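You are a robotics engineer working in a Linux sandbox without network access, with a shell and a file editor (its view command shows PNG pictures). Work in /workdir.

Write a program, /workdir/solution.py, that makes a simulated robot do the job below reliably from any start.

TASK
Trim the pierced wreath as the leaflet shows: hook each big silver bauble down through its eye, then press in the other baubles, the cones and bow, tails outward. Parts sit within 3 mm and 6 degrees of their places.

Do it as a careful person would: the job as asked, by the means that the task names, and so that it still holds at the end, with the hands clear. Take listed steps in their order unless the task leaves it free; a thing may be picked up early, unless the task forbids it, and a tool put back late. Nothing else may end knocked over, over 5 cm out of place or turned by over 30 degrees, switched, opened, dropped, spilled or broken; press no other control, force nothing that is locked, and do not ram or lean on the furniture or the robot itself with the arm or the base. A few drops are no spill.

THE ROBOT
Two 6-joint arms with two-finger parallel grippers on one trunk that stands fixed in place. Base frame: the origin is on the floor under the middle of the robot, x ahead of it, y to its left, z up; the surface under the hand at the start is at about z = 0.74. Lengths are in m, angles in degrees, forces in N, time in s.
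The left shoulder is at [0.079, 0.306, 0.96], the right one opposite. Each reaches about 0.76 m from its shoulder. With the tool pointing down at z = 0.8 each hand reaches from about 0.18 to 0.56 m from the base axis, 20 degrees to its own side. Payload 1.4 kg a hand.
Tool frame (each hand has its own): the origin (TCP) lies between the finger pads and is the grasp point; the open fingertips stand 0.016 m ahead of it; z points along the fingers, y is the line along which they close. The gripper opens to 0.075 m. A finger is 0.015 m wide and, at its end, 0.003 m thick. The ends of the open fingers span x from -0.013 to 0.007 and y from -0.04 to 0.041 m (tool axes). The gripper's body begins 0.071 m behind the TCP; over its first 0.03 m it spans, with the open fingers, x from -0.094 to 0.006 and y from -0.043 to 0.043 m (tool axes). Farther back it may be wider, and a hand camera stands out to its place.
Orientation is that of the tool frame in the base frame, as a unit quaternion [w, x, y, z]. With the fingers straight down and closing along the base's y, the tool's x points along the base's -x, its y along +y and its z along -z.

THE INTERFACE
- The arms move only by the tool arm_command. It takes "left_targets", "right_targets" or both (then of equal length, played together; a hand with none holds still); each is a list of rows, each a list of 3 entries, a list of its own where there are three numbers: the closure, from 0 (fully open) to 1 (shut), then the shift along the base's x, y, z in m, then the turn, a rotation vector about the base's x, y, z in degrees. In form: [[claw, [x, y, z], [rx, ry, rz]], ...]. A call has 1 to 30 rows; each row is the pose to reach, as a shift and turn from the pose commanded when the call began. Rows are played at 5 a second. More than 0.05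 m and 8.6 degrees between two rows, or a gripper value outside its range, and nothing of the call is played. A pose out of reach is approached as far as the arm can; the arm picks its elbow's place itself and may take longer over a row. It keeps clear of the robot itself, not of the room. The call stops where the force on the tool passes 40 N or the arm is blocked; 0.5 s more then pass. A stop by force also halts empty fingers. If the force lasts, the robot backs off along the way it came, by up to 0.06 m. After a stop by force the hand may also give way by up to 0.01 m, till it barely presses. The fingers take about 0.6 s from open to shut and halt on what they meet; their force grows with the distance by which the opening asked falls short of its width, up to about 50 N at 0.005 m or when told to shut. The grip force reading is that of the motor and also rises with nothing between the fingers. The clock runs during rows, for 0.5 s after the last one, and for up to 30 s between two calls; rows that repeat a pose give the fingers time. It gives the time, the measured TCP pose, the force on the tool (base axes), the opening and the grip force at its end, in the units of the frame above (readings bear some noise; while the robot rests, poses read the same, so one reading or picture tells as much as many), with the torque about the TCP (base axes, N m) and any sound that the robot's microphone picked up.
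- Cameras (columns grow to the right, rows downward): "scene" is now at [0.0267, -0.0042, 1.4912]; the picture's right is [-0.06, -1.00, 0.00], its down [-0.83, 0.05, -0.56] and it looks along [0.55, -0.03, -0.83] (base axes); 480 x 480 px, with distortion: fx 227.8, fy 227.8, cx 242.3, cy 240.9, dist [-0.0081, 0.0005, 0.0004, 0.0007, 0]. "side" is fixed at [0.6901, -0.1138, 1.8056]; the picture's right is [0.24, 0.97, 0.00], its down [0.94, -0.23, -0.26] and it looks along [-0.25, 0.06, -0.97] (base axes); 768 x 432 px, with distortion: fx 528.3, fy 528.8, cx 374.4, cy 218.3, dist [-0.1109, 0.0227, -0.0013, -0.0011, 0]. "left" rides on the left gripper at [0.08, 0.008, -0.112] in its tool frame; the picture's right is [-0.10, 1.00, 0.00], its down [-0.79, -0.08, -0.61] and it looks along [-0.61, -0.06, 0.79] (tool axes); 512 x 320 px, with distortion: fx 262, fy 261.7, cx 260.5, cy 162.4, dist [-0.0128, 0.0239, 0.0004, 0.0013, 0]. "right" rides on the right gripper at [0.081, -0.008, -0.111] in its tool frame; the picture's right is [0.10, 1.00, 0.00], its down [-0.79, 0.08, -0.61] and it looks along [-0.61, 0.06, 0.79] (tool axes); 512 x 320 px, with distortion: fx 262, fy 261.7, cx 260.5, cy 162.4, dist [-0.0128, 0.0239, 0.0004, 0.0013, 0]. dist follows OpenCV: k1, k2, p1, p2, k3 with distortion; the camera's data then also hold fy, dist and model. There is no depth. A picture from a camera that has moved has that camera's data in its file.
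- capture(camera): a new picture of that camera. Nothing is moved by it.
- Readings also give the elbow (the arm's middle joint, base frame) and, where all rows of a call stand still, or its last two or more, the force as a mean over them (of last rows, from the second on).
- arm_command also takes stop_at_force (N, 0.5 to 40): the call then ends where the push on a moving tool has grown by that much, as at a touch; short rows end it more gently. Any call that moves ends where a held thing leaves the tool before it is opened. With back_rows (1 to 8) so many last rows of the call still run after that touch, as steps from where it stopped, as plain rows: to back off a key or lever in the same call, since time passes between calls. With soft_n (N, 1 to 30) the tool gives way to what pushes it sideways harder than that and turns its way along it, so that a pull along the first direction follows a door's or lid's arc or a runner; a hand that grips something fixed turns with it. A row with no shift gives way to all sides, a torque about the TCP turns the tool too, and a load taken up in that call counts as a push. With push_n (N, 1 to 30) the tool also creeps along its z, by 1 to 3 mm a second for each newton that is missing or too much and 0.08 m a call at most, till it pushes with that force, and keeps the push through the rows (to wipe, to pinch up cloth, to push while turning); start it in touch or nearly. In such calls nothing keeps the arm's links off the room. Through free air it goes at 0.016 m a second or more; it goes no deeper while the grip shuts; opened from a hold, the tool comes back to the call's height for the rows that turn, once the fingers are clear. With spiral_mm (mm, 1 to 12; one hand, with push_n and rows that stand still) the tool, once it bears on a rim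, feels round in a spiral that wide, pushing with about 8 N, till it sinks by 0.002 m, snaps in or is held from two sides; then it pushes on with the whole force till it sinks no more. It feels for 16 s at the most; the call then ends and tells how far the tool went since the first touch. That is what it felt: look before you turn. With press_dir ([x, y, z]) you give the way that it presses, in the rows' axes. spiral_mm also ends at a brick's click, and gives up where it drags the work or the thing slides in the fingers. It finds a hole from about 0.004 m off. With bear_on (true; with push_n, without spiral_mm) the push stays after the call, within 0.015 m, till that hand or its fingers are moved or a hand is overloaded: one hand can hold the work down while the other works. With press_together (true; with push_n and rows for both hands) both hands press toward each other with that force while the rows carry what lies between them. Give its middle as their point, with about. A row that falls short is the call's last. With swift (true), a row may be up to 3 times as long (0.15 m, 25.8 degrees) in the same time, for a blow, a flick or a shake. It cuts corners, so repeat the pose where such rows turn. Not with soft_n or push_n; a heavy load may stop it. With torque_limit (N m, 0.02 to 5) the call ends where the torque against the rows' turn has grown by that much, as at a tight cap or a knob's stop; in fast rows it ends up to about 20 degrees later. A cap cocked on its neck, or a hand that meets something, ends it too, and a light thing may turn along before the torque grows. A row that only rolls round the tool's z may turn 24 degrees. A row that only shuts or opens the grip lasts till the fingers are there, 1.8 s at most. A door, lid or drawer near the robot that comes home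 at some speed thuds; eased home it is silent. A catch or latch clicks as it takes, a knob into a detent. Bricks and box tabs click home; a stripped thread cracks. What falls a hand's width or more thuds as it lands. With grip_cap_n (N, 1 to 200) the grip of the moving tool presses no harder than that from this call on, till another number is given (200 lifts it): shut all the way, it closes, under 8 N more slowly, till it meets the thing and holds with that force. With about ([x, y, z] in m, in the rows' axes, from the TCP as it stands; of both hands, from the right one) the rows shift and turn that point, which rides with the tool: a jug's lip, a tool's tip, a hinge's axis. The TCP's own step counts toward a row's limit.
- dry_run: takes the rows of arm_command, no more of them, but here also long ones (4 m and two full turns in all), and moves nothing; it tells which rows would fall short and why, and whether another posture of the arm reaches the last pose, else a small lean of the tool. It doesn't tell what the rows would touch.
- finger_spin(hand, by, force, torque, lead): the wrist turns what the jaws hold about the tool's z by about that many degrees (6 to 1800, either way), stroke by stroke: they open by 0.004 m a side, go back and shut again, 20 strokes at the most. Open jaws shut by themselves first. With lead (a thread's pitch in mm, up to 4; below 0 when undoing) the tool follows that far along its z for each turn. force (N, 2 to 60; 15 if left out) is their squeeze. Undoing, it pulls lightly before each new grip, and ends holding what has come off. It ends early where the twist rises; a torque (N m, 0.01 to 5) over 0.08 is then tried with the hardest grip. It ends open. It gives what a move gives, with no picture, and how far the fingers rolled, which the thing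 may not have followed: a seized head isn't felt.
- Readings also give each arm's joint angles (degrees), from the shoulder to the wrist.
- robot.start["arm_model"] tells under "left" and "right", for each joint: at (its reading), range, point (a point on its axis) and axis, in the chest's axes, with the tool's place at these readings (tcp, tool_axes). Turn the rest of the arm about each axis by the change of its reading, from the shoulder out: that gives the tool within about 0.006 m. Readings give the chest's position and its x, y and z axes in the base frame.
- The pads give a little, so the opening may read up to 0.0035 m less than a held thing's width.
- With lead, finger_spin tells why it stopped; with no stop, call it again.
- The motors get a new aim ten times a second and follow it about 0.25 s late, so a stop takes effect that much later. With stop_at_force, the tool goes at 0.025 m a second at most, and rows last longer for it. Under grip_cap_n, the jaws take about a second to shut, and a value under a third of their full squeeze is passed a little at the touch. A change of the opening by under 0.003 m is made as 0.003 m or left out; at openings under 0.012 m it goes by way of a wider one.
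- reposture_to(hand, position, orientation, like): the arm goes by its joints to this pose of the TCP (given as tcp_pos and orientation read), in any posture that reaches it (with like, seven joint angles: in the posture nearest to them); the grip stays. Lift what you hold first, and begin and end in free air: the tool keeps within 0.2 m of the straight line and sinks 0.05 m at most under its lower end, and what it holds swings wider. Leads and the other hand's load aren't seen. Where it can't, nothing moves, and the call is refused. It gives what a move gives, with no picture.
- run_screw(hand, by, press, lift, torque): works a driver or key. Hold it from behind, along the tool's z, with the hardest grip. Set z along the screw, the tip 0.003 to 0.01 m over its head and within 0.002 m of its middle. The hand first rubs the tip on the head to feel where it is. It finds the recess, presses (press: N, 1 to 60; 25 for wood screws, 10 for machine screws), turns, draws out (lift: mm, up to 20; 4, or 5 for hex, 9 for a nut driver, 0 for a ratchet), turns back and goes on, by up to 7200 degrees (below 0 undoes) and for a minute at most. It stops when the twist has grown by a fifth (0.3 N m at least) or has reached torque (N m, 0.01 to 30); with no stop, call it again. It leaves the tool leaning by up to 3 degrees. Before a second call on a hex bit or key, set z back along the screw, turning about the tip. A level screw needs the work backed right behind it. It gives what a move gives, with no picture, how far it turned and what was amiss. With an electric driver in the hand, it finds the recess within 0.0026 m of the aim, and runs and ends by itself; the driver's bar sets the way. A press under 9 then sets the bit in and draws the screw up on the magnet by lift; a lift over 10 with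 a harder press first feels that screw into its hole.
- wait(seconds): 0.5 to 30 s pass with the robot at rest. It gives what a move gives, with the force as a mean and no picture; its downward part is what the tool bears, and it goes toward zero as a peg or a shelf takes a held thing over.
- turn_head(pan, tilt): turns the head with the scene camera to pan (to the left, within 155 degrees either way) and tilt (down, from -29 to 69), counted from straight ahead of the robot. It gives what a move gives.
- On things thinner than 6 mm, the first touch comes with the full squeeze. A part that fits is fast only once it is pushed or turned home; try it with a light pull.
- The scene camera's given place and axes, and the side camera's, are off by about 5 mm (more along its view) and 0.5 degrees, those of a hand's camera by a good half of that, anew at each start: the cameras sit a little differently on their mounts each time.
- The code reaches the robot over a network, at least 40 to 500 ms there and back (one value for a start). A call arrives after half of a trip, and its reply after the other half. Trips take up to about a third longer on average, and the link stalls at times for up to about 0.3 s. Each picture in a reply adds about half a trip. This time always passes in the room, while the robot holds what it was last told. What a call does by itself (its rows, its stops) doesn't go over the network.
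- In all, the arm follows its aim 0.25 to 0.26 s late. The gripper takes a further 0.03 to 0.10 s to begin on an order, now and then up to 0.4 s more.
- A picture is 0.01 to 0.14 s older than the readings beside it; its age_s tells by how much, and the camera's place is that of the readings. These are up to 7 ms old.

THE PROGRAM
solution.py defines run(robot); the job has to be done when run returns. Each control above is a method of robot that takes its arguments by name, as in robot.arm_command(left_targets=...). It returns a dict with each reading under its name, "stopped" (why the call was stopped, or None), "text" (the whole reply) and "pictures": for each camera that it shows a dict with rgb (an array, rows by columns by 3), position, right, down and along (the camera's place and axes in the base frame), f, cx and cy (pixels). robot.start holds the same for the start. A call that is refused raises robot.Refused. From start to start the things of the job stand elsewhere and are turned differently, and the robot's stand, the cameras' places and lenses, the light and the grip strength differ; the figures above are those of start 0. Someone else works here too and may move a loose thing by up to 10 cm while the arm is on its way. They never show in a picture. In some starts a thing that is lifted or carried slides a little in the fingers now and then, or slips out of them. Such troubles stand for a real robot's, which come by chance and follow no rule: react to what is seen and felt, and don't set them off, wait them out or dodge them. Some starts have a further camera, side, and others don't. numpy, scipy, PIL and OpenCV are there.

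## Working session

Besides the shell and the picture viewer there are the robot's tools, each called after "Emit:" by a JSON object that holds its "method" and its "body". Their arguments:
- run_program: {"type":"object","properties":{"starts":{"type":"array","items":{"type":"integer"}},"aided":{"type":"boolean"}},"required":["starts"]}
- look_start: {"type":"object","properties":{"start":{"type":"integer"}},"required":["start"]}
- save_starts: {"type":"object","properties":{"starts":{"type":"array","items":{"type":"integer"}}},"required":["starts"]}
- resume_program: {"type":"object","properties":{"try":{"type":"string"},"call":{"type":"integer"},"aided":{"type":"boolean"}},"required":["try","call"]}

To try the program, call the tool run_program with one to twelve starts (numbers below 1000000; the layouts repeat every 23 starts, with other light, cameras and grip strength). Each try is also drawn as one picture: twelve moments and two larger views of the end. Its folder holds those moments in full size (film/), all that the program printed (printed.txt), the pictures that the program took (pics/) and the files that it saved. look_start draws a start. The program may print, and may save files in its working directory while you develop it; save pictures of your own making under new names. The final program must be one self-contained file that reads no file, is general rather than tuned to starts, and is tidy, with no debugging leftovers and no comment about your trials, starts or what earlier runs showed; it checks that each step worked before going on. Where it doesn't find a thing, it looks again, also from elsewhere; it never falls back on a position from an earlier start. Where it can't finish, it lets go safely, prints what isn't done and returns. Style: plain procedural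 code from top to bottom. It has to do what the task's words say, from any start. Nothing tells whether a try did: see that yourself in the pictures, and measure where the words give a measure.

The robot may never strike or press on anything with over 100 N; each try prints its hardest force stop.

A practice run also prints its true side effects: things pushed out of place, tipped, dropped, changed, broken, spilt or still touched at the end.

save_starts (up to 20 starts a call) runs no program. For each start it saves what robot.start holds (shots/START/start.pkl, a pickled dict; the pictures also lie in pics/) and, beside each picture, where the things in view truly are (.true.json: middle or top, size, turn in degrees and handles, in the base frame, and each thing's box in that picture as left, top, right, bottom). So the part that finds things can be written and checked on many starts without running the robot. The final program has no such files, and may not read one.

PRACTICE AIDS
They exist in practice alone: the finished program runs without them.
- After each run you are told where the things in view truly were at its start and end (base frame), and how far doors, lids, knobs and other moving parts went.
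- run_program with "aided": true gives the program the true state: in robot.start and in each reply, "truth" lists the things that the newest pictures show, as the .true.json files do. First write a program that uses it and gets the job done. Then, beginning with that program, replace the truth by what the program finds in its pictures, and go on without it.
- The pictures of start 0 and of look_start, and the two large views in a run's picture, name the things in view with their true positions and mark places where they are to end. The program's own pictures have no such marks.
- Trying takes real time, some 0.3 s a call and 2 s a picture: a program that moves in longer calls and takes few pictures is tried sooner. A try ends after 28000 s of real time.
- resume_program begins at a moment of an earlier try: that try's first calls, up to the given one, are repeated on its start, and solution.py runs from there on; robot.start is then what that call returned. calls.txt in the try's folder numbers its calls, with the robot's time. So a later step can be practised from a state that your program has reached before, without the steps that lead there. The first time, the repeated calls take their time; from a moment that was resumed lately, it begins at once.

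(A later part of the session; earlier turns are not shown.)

```bash
cd /workdir && ls && cat build.py && cat solution.py && cat rec.py off.py && wc -l src/*.py
```

```text
__pycache__
build.py
cal17.pkl
cal22.pkl
cal4.pkl
cal8.pkl
core.py
d2.py
dev.py
fr.py
gr.py
kin.py
lib.py
off.py
pics
rec.py
runs
shots
solution.py
src
start0
summ.py
up.py
v
vis0.py
wm1.py
wm2.py
wm3.py
wm4.py
wm5.py
wm6.py
wreath_mean.npy
wviews.pkl
import glob
def source(): return ''.join(open(f).read() for f in sorted(glob.glob('/workdir/src/[a-z]_*.py')))
if __name__=='__main__':
    open('/workdir/core.py','w').write(source())
import sys,time,pickle; sys.path.insert(0,'/workdir')
import core as C, rec
from core import *
np.set_printoptions(precision=2,suppress=True,linewidth=200)
def run(robot):
    world.robot=rec.Rec(robot); t0=time.time(); V=[]; out=[]
    sw=C.search_wreath; su=C.surprise
    def s2(view,span):
        r=sw(view,span); V.append(view); out.append('%.2f'%r[2]); return r
    def su2(view,c):
        r=su(view,c); out.append('(%.0f)'%r); return r
    C.search_wreath=s2; C.surprise=su2
    start_arms()
    for a in world.arms.values(): park(a)
    find_leaflet(glance_at_wreath())
    for k in range(3):
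        try: calibrate(); break
        except Trouble as t:
            print(t)
            for a in world.arms.values(): park(a)
    print(' '.join(out))
    S=[look()]
    for a in world.arms.values(): S+=survey(a); park(a)
    pickle.dump(dict(cal=[rec.packview(v) for v in V],survey=[rec.packview(v) for v in S],wreath=world.wreath,boxes=world.boxes,errors={n:a.errors for n,a in world.arms.items()}),open('views.pkl','wb'))
    print('W',world.wreath[:3,3]*1e3,heading(world.wreath[:3,0])/DEG,len(S),int(t0)%10000,time.time()-t0,time.process_time())
# development wrapper: records every call and reply
import pickle,time,cv2,numpy as np
class Rec:
    def __init__(s,robot): s.robot=robot; s.start=robot.start; s.Refused=robot.Refused; s.log=[]; s.truth=robot.start.get('truth'); s.n=0
    def __getattr__(s,name):
        f=getattr(s.robot,name)
        def g(**kw):
            r=f(**kw); s.n+=1
            if r.get('truth'): s.truth=r['truth']
            s.last=r
            return r
        return g
def packview(v):
    d={k:x for k,x in vars(v).items() if k not in('rgb','free','arm') and isinstance(x,(np.ndarray,float,int,str))}
    d['rgb']=cv2.imencode('.png',(v.rgb-12).astype(np.uint8))[1]; d['free']=cv2.imencode('.png',v.free.astype(np.uint8))[1]; d['arm']=v.arm.name if v.arm else None
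    return d
def unpackview(d,C):
    v=C.Record(**d); v.rgb=cv2.imdecode(d['rgb'],1).astype(np.float32)+12; v.free=cv2.imdecode(d['free'],0).astype(np.float32); v.arm=C.world.arms.get(d['arm']); return v
import pickle,glob,sys,cv2,numpy as np
import core as C, rec
from core import *
from lib import save,sheet,truth
np.set_printoptions(precision=2,suppress=True,linewidth=200)
def load(d):
    D=pickle.load(open(d+'/views.pkl','rb'))
    world.arms.clear()
    for name,side in(('left',1),('right',-1)):
        park=np.array([55*side,-12,100,75,0,0])*DEG
        world.arms[name]=Record(name=name,shoulder=np.array([.06,.3*side,.96]),errors=D['errors'][name],q=park,gap=.075,park=park,aim=park,lag_bias=np.zeros(6),lag_scale=np.ones(6))
    world.wreath=D['wreath']; world.boxes=dict(D['boxes']); world.parts=[]
    for k in D:
        if isinstance(D[k],list) and D[k] and isinstance(D[k][0],dict) and 'rgb' in D[k][0]: D[k]=[rec.unpackview(v,C) for v in D[k]]
    for v in D['cal']: v.tool=true_tool(v.arm,v.q,v.lean); v.pose=v.tool@mount(v.arm)
    return D
def img(v,g=.8): return (255*((v.rgb-12)/255)**g).astype(np.uint8)
def mosaic(V,z,res=.001,lo=(-.25,-.6),hi=(.35,.55)):
    T=pose([*world.wreath[:2,3],z]); A=[]
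    for v in V:
        c,s=table_map(v,T,lo,hi,res); 
        x,y=np.meshgrid(np.arange(lo[0],hi[0],res),np.arange(lo[1],hi[1],res),indexing='ij'); P=carry(T,np.stack([x,y,0*x],-1))
        sight=v.pose[:3,3]-P; w=s*(unit(sight)[...,2]/norm(sight))**8*((-sight@v.pose[:3,2])>.1)
        A.append((c,w))
    M=sum(c*w[...,None] for c,w in A)/(sum(w for c,w in A)[...,None]+1e-9)
    return np.ascontiguousarray(np.clip(M-12,0,255).astype(np.uint8)[::-1,::-1])
  414 src/a_base.py
  360 src/b_wreath.py
   59 src/c_room.py
  833 total
```

```bash
cd /workdir && cat src/a_base.py
```

```text
"""Trim the pierced wreath as the leaflet shows.

The arms are first calibrated against the wreath's own hole pattern. Every part is then found
by fitting its shape to the edges in the hand cameras' pictures, carried to its place (set down
and taken anew on the way where one grip cannot do it), pressed home and checked.
Lengths are in metres, angles in radians and poses are 4x4 matrices in the base frame.
"""
import itertools
from types import SimpleNamespace as Record

import cv2
import numpy as np
from scipy.spatial.transform import Rotation

MM, DEG = 0.001, np.pi / 180
UP = np.array([0.0, 0.0, 1.0])
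TABLE = 0.74
random = np.random.default_rng(0)
world = Record(robot=None, arms={}, wreath=None, boxes={}, clutter=np.zeros((0, 4)), parts=[], heard="",
               floor=TABLE + 0.08)


class Trouble(Exception):
    """A step did not work out and has to be planned anew."""


# ---------------------------------------------------------------- poses

def pose(position=(0, 0, 0), rotation=np.eye(3)):
    position, rotation = np.asarray(position, float), np.asarray(rotation, float)
    T = np.zeros(np.broadcast_shapes(position.shape[:-1], rotation.shape[:-2]) + (4, 4))
    T[..., :3, :3], T[..., :3, 3], T[..., 3, 3] = rotation, position, 1
    return T


def turn(axis, angle):
    """A turn about the x, y or z axis (0, 1, 2)."""
    i, j = (axis + 1) % 3, (axis + 2) % 3
    T = np.zeros(np.shape(angle) + (4, 4)) + np.eye(4)
    T[..., i, i] = T[..., j, j] = np.cos(angle)
    T[..., j, i], T[..., i, j] = np.sin(angle), -np.sin(angle)
    return T


def rotation(vector):
    vector = np.array(vector, float)
    return Rotation.from_rotvec(vector.reshape(-1, 3)).as_matrix().reshape(vector.shape + (3,))


def inverse(T):
    R = np.swapaxes(T[..., :3, :3], -1, -2)
    return pose(-(R @ T[..., :3, 3:])[..., 0], R)


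def nudged(T, step):
    """T shifted by step[:3] and turned about its own origin by step[3:], in the outer axes."""
    step = np.asarray(step, float)
    return pose(T[..., :3, 3] + step[..., :3], rotation(step[..., 3:]) @ T[..., :3, :3])


def difference(A, B):
    """The step that nudges B to A."""
    R = A[..., :3, :3] @ np.swapaxes(B[..., :3, :3], -1, -2)
    spin = Rotation.from_matrix(R.reshape(-1, 3, 3)).as_rotvec().reshape(R.shape[:-1])
    return np.concatenate([A[..., :3, 3] - B[..., :3, 3], spin], -1)


def shifted(T, shift):
    return pose(shift) @ T


def carry(T, points):
    return points @ np.swapaxes(T[..., :3, :3], -1, -2) + T[..., None, :3, 3]


def norm(v):
    return np.sqrt((v * v).sum(-1))


def unit(v):
    return v / (norm(v)[..., None] + 1e-12)


def heading(v):
    return np.arctan2(v[..., 1], v[..., 0])


def polar(radius, angle, z=0.0):
    return np.stack(np.broadcast_arrays(radius * np.cos(angle), radius * np.sin(angle), z), -1)


# ---------------------------------------------------------------- the arms' geometry

LINKS = pose([[0, 0, 0], [0.02, 0, 0], [0, 0, 0.264], [0.245, 0, 0.06], [0, 0, -0.074], [0, 0, 0]])
AXES = (2, 1, 1, 1, 0, 2)
ZEROS = np.array([0, 0, -90, -90, 0, 0]) * DEG
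FLANGE = turn(1, np.pi) @ pose([0.044, 0, 0.1663])
LIMITS = np.array([[-130, -80, 46, -87, -87, -117], [130, 115, 172, 87, 87, 117]]) * DEG
MASSES = np.array([0, 1.47, 0.98, 0.47, 0.4, 0.75])
MASS_CENTRES = np.array([[0, 0, 0], [0, 0, 0.13], [0.125, 0, 0.05], [0, 0, -0.055], [0, 0, 0], [-0.02, 0, -0.07]])
STIFFNESS = np.array([80, 80, 80, 10, 10, 10.0])
MOUNTS = {"left": pose([0.0801, 0.0077, -0.111], rotation(np.array([-28.5, -31.47, 91.7]) * DEG)),
          "right": pose([0.0801, -0.0077, -0.1114], rotation(np.array([-30.6, -27.75, 81.1]) * DEG))}
OPENING = 0.075

# What the readings miss: joint zeros, sag under load, backlash, the arm's foot, the camera's mount.
ERROR_MEAN = np.r_[np.zeros(6), np.full(3, 0.3 * DEG), -0.2 * DEG, np.full(5, -0.07 * DEG), np.zeros(4), -0.7 * DEG,
                   np.zeros(7)]
ERROR_SPREAD = np.r_[np.array([1, 1, 1, 3, 3, 3]) * DEG, np.full(3, 0.2 * DEG), np.full(6, 0.07 * DEG),
                     np.array([6, 5, 4]) * MM, np.array([0.4, 0.5, 0.01]) * DEG, np.full(3, 2 * MM),
                     np.full(3, 0.3 * DEG)]


def chain(arm, q):
    """The frames of the six links."""
    T, frames = pose(arm.shoulder), []
    for j in range(6):
        T = T @ LINKS[j] @ turn(AXES[j], q[..., j] + ZEROS[j])
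        frames.append(T)
    return np.stack(frames, -3)


def forward(arm, q):
    return chain(arm, q)[..., 5, :, :] @ FLANGE


def backward(arm, T):
    """The joint angles of a tool pose, NaN where it is out of reach."""
    T = T @ inverse(FLANGE)
    wrist = T[..., :3, 3] - arm.shoulder
    swing = heading(wrist)
    M = turn(2, -swing) @ T
    pitch = np.arctan2(M[..., 0, 2], M[..., 2, 2])
    out = norm(wrist[..., :2]) - 0.02 + 0.074 * np.sin(pitch)
    up = wrist[..., 2] + 0.074 * np.cos(pitch)
    upper, fore = 0.264, np.hypot(0.245, 0.06)
    cosine = (out ** 2 + up ** 2 - upper ** 2 - fore ** 2) / (2 * upper * fore)
    bend = np.arccos(np.where(np.abs(cosine) < 1, cosine, np.nan))
    shoulder = np.arctan2(out, up) - np.arctan2(fore * np.sin(bend), upper + fore * cosine)
    elbow = bend + np.arctan2(0.06, 0.245)
    return np.stack([swing, shoulder, elbow, pitch + np.pi - shoulder - elbow,
                     np.arcsin(np.clip(-M[..., 1, 2], -1, 1)), np.arctan2(M[..., 1, 0], M[..., 1, 1])], -1)


def joint_axes(frames):
    return np.stack([frames[..., j, :3, AXES[j]] for j in range(6)], -2)


def jacobian(arm, q, point):
    frames = chain(arm, q)
    axes = joint_axes(frames)
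    columns = np.concatenate([np.cross(axes, point[..., None, :] - frames[..., :3, 3]), axes], -1)
    return np.swapaxes(columns, -1, -2)


def weight_torque(arm, q):
    frames = chain(arm, q)
    centres = carry(frames, MASS_CENTRES[:, None])[..., 0, :]
    moment = np.cumsum((MASSES[:, None] * centres)[..., ::-1, :], -2)[..., ::-1, :]
    moment = moment - np.cumsum(MASSES[::-1])[::-1, None] * frames[..., :3, 3]
    return (np.cross(moment, -9.81 * UP) * joint_axes(frames)).sum(-1)


def joint_error(arm, q, lean, errors):
    sag = np.zeros(np.broadcast_shapes(q.shape, errors.shape[:-1] + (6,)))
    sag[..., 1:4] = errors[..., 6:9] * weight_torque(arm, q)[..., 1:4] / [6, 5, 1]
    return errors[..., :6] + sag + errors[..., 9:15] * lean


def foot_error(arm, errors):
    step = errors[..., 15:21] + errors[..., 3:4] * [0.22, 0, 0, 0, 0, 0]
    return nudged(pose(arm.shoulder), step) @ pose(-arm.shoulder)


def true_tool(arm, q, lean=0.0, errors=None):
    """Where the tool truly is at the joint readings q; lean is the side on which the backlash lies."""
    errors = arm.errors if errors is None else errors
    return foot_error(arm, errors) @ forward(arm, q + joint_error(arm, q, lean, errors))


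def mount(arm, errors=None):
    return nudged(MOUNTS[arm.name], (arm.errors if errors is None else errors)[..., 21:])


def joints_for(arm, T, lean=0.0):
    """The joint readings at which the tool truly is at T."""
    q = backward(arm, inverse(foot_error(arm, arm.errors)) @ T)
    return q - joint_error(arm, q, lean, arm.errors)


def joint_room(q):
    """The least distance to a joint's limit; negative where q cannot be reached."""
    return np.nan_to_num(np.minimum(q - LIMITS[0], LIMITS[1] - q).min(-1), nan=-1.0)


# ---------------------------------------------------------------- keeping clear of things

FINGER_Z = np.array([-60, -51, -48, -42, -31, -20, -10, -2, 4, 9, 13, 16]) * MM
FINGER_FRONT = np.array([-96, -96, -80, -65, -50, -40, -30, -22.5, -17, -12.5, -9.5, -7]) * MM
FINGER_THICKNESS = np.array([23, 23, 21, 19, 14.5, 10.5, 7, 5.3, 4.3, 3.6, 3, 2.6]) * MM
FINGER_BACK = 7.5 * MM
FINGER_POINTS = np.array([[x, y, z, max(0, -z) / 15]
                          for z, front, thickness in zip(FINGER_Z, FINGER_FRONT, FINGER_THICKNESS)
                          for x in np.linspace(front, FINGER_BACK, 4 if z > 0 else 6) for y in (0, thickness)])
BODY_POINTS = np.array([[x, y, -70, 15] for x in np.linspace(-87, -3, 6) for y in np.linspace(-33, 33, 5)]
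                       + [[-44, 0, z, 36] for z in (-110, -140, -170)] + [[x, 0, -125, 12] for x in (5, 25, 45, 65)]
                       + [[86, y, -120, 20] for y in (-8, 8)]) * MM
LINK_POINTS = [(2, [0, 0, 0], 0.055), (2, [0.07, 0, 0.055], 0.05), (2, [0.16, 0, 0.06], 0.045),
               (3, [0, 0, 0], 0.05), (3, [0.035, 0, -0.074], 0.04), (3, [0.065, 0, -0.074], 0.04)]
TRUNK = (pose([0.05, 0, 0.835]), np.array([0.127, 0.44, 0.03]))
MAST = (pose([-0.03, 0, 1.2]), np.array([0.09, 0.09, 0.4]))
WREATH_TOP = 0.772


def hand_spheres(gap):
    """The gripper at an opening as spheres (x, y, z, radius) in the tool frame."""
    finger = FINGER_POINTS + [0, gap / 2, 0, 0]
    return np.vstack([finger, finger * [1, -1, 1, 1], BODY_POINTS])


def placed(T, spheres):
    centres = carry(T, spheres[:, :3])
    return np.concatenate([centres, np.broadcast_to(spheres[:, 3:], centres.shape[:-1] + (1,))], -1)


def arm_spheres(arm, q, gap, load=None):
    frames, tool = chain(arm, q), true_tool(arm, q)
    links = [placed(frames[..., j, :, :], np.array([[*centre, radius]])) for j, centre, radius in LINK_POINTS]
    held = [] if load is None else [placed(tool, load)]
    return np.concatenate(links + [placed(tool, hand_spheres(gap))] + held, -2)


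def part_spheres(but=None):
    spheres = [placed(part.pose, part.shape.spheres) for part in world.parts if part is not but and not part.holder]
    return np.vstack(spheres + [world.clutter])


def distance_to_spheres(points, spheres):
    low, high = points.min(0) - 0.03, points.max(0) + 0.03
    spheres = spheres[((spheres[:, :3] + spheres[:, 3:] > low) & (spheres[:, :3] - spheres[:, 3:] < high)).all(1)]
    if not len(spheres):
        return np.ones(len(points))
    squares = (points ** 2).sum(1)[:, None] + (spheres[:, :3] ** 2).sum(1) - 2 * points @ spheres[:, :3].T
    return (np.sqrt(np.abs(squares)) - spheres[:, 3]).min(1)


def distance_to_box(points, box):
    outside = np.abs((points - box[0][:3, 3]) @ box[0][:3, :3]) - box[1]
    return norm(np.maximum(outside, 0)) + np.minimum(outside.max(-1), 0)


def distance_to_wreath(points):
    radius = norm(points[..., :2] - world.wreath[:2, 3])
    side, above = np.abs(radius - 0.1135) - 0.04, points[..., 2] - WREATH_TOP + 0.014
    return np.hypot(np.maximum(side, 0), np.maximum(above, 0)) - 0.014


def clearance(spheres, but=None, arm=None):
    """How far each set of spheres keeps from the room, the parts (but one) and the other arm."""
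    points, radii = spheres[..., :3].reshape(-1, 3), spheres[..., 3].ravel()
    distance = points[:, 2] - world.floor
    for box in (TRUNK, MAST, *world.boxes.values()):
        distance = np.minimum(distance, distance_to_box(points, box))
    low = points[:, 2] - radii < TABLE + 0.13
    if low.any() and world.wreath is not None:
        things = np.minimum(distance_to_wreath(points[low]), distance_to_spheres(points[low], part_spheres(but)))
        distance[low] = np.minimum(distance[low], things)
    for other in world.arms.values():
        if arm is not None and other is not arm:
            body = arm_spheres(other, other.q, other.gap, load_spheres(other))
            body = body[(body[:, 3] > 0.005) | (np.arange(len(body)) % 7 == 0)] + [0, 0, 0, 0.025]
            distance = np.minimum(distance, distance_to_spheres(points, body))
    return (distance - radii).reshape(spheres.shape[:-1]).min(-1)


def load_spheres(arm):
    held = [placed(part.in_hand, part.shape.spheres) for part in world.parts if part.holder is arm]
    return held[0] if held else None


def room_at(arm, q):
    return clearance(arm_spheres(arm, q, arm.gap, load_spheres(arm)), arm=arm)


# ---------------------------------------------------------------- moving

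def take_readings(reply):
    """Joint angles from the joint and tool readings together, which is finer than either."""
    for arm in world.arms.values():
        side = np.sign(arm.shoulder[1])
        read = np.array(reply[arm.name + "_joint angles"]) * DEG
        q = np.array([-side * read[0], read[1], read[3], read[4], side * (read[5] - np.pi / 2), side * read[6]])
        w, x, y, z = reply[arm.name + "_orientation"]
        tool = pose(reply[arm.name + "_tcp_pos"], Rotation.from_quat([x, y, z, w]).as_matrix())
        weights = np.repeat([1 / (0.1 * MM), 1 / (0.05 * DEG)], 3)
        A = np.vstack([jacobian(arm, q, tool[:3, 3]) * weights[:, None], np.eye(6) / (0.04 * DEG)])
        misfit = np.r_[difference(tool, forward(arm, q)) * weights, np.zeros(6)]
        arm.q = q + np.linalg.lstsq(A, misfit, rcond=None)[0]
        arm.gap, arm.grip_force = reply[arm.name + "_finger_gap"], reply[arm.name + "_grasp_force"]
        arm.force = np.array(reply[arm.name + "_wrist_force"])
    world.heard += " " + str(reply.get("heard", ""))


def friction_lag(arm, q, way):
    """How far the aim has to lead each joint for it to slide in the given way (+1 or -1)."""
    load = np.abs(weight_torque(arm, q))
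    band = ([0.2, 0.55, 0.35, 0.45, 0.6, 0.6] + load * [0, 0.1, 0.1, 0.25, 0.2, 0]) * DEG
    return arm.lag_bias + way * band * arm.lag_scale


def backlash(arm):
    return np.clip((arm.aim - arm.q - arm.lag_bias) / (friction_lag(arm, arm.q, 1) - arm.lag_bias), -1, 1)


def tool_of(arm):
    return true_tool(arm, arm.q, backlash(arm))


def play(arm, aims, **options):
    """Send joint aims as rows; the arm's aim is taken up anew where the call is cut short."""
    aims = np.array(aims)
    for first in range(0, len(aims), 30):
        steps = difference(forward(arm, aims[first:first + 30]), forward(arm, arm.aim))
        rows = [[arm.claw, step[:3].tolist(), (step[3:] / DEG).tolist()] for step in steps]
        reply = world.robot.arm_command(**{arm.name + "_targets": rows}, **options)
        take_readings(reply)
        arm.aim = aims[first:first + 30][-1]
        short = [key for key in reply if "out of reach" in key]
        if reply["stopped"] or short:
            arm.aim = arm.q.copy()
            raise Trouble(f"the {arm.name} arm stopped: {reply['stopped'] or reply[short[0]]}")


def ramp(arm, start, end, pace=1.0):
    """Evenly spaced joint angles from start to end, each within a row's reach of the one before."""
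    steps = np.diff(forward(arm, np.linspace(start, end, 9)), axis=0)
    length = max(norm(steps[:, :3, 3]).max() / 0.04, norm(steps[:, :3, :3].reshape(-1, 9)).max() / (10 * DEG))
    return list(np.linspace(start, end, int(8 * length / pace) + 2)[1:])


def follow(arm, waypoints, pace=1.0, rest=2):
    """Pass through joint waypoints, leading each joint by its friction."""
    aims, q, start = [arm.aim], arm.q, arm.q
    for goal in waypoints:
        moving = np.abs(goal - q) > 0.03 * DEG
        way = np.where(moving, np.sign(goal - q), arm.way)
        steady = (way == arm.way) & (np.abs(goal - start) < 3 * DEG)
        aim = np.where(steady, aims[-1] + (goal - q) * moving, goal + friction_lag(arm, goal, way))
        aims += ramp(arm, aims[-1], aim, pace)
        arm.way, slid, q = way, np.abs(goal - q) > 2 * DEG, goal
    play(arm, aims[1:] + aims[-1:] * rest)
    miss = np.clip(arm.aim - arm.q - friction_lag(arm, arm.q, arm.way), -0.5 * DEG, 0.5 * DEG) * slid
    arm.lag_bias = arm.lag_bias + 0.15 * miss
    arm.lag_scale = np.clip(arm.lag_scale + 0.15 * miss * arm.way / DEG, 0.5, 1.8)


def route(arm, goal):
    """Waypoints on which the arm and what it holds keep clear of everything."""
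    def length(a, b):
        return norm((b - a) * [1.5, 1.5, 1, 0.6, 0.6, 0.4])

    def free(i, j):
        if (i, j) not in checked:
            path = np.linspace(nodes[i], nodes[j], int(length(nodes[i], nodes[j]) / (2.5 * DEG)) + 3)
            wanted = np.minimum(np.minimum(ends[0] + length(arm.q, path) * 0.03, ends[1] + length(goal, path) * 0.03),
                                0.025)
            checked[i, j] = (room_at(arm, path) > wanted - 0.002).all()
        return checked[i, j]

    nodes, checked = [arm.q, goal], {}
    ends = np.minimum(room_at(arm, np.array(nodes)), 0.015)
    if free(0, 1):
        return [goal]
    for q in (arm.q, goal, (arm.q + goal) / 2):
        tool = true_tool(arm, q)
        nodes += [joints_for(arm, shifted(tool, rise * way)) for rise in (0.05, 0.11) for way in (UP, -tool[:3, 2])]
        nodes += [q - [0, lift * DEG, 0, 0, 0, 0] for lift in (12, 30)]
        nodes.append(np.r_[q[0], arm.park[1:4], 0, q[5]])
    usable = [i for i in range(2, len(nodes)) if joint_room(nodes[i]) > 0]
    paths = [(0, *via, 1) for count in (1, 2) for via in itertools.permutations(usable, count)]
    paths.sort(key=lambda path: sum(length(nodes[i], nodes[j]) + 0.05 for i, j in zip(path, path[1:])))
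    for path in paths:
        if all(free(i, j) for i, j in zip(path, path[1:])):
            return [nodes[i] for i in path[1:]]
    raise Trouble(f"no free way for the {arm.name} arm")


def travel(arm, goal):
    follow(arm, route(arm, goal))


def set_fingers(arm, gap, **options):
    arm.claw = float(np.clip(1 - gap / OPENING, 0, 1))
    play(arm, [arm.aim] * 4, **options)


def other_arm(arm):
    return world.arms["left" if arm.name == "right" else "right"]


def park(arm):
    if np.abs(arm.q - arm.park).max() > 5 * DEG:
        travel(arm, arm.park)


def start_arms():
    for name, side in (("left", 1), ("right", -1)):
        world.arms[name] = Record(name=name, shoulder=np.array([0.06, 0.3 * side, 0.96]), errors=ERROR_MEAN.copy(),
                                  park=np.array([55 * side, -12, 100, 75, 0, 0]) * DEG, claw=0.0, way=np.zeros(6),
                                  lag_bias=np.zeros(6), lag_scale=np.ones(6))
    take_readings(world.robot.start)
    for arm in world.arms.values():
        arm.aim = arm.q.copy()
        make_view(world.robot.start["pictures"][arm.name], arm)
```

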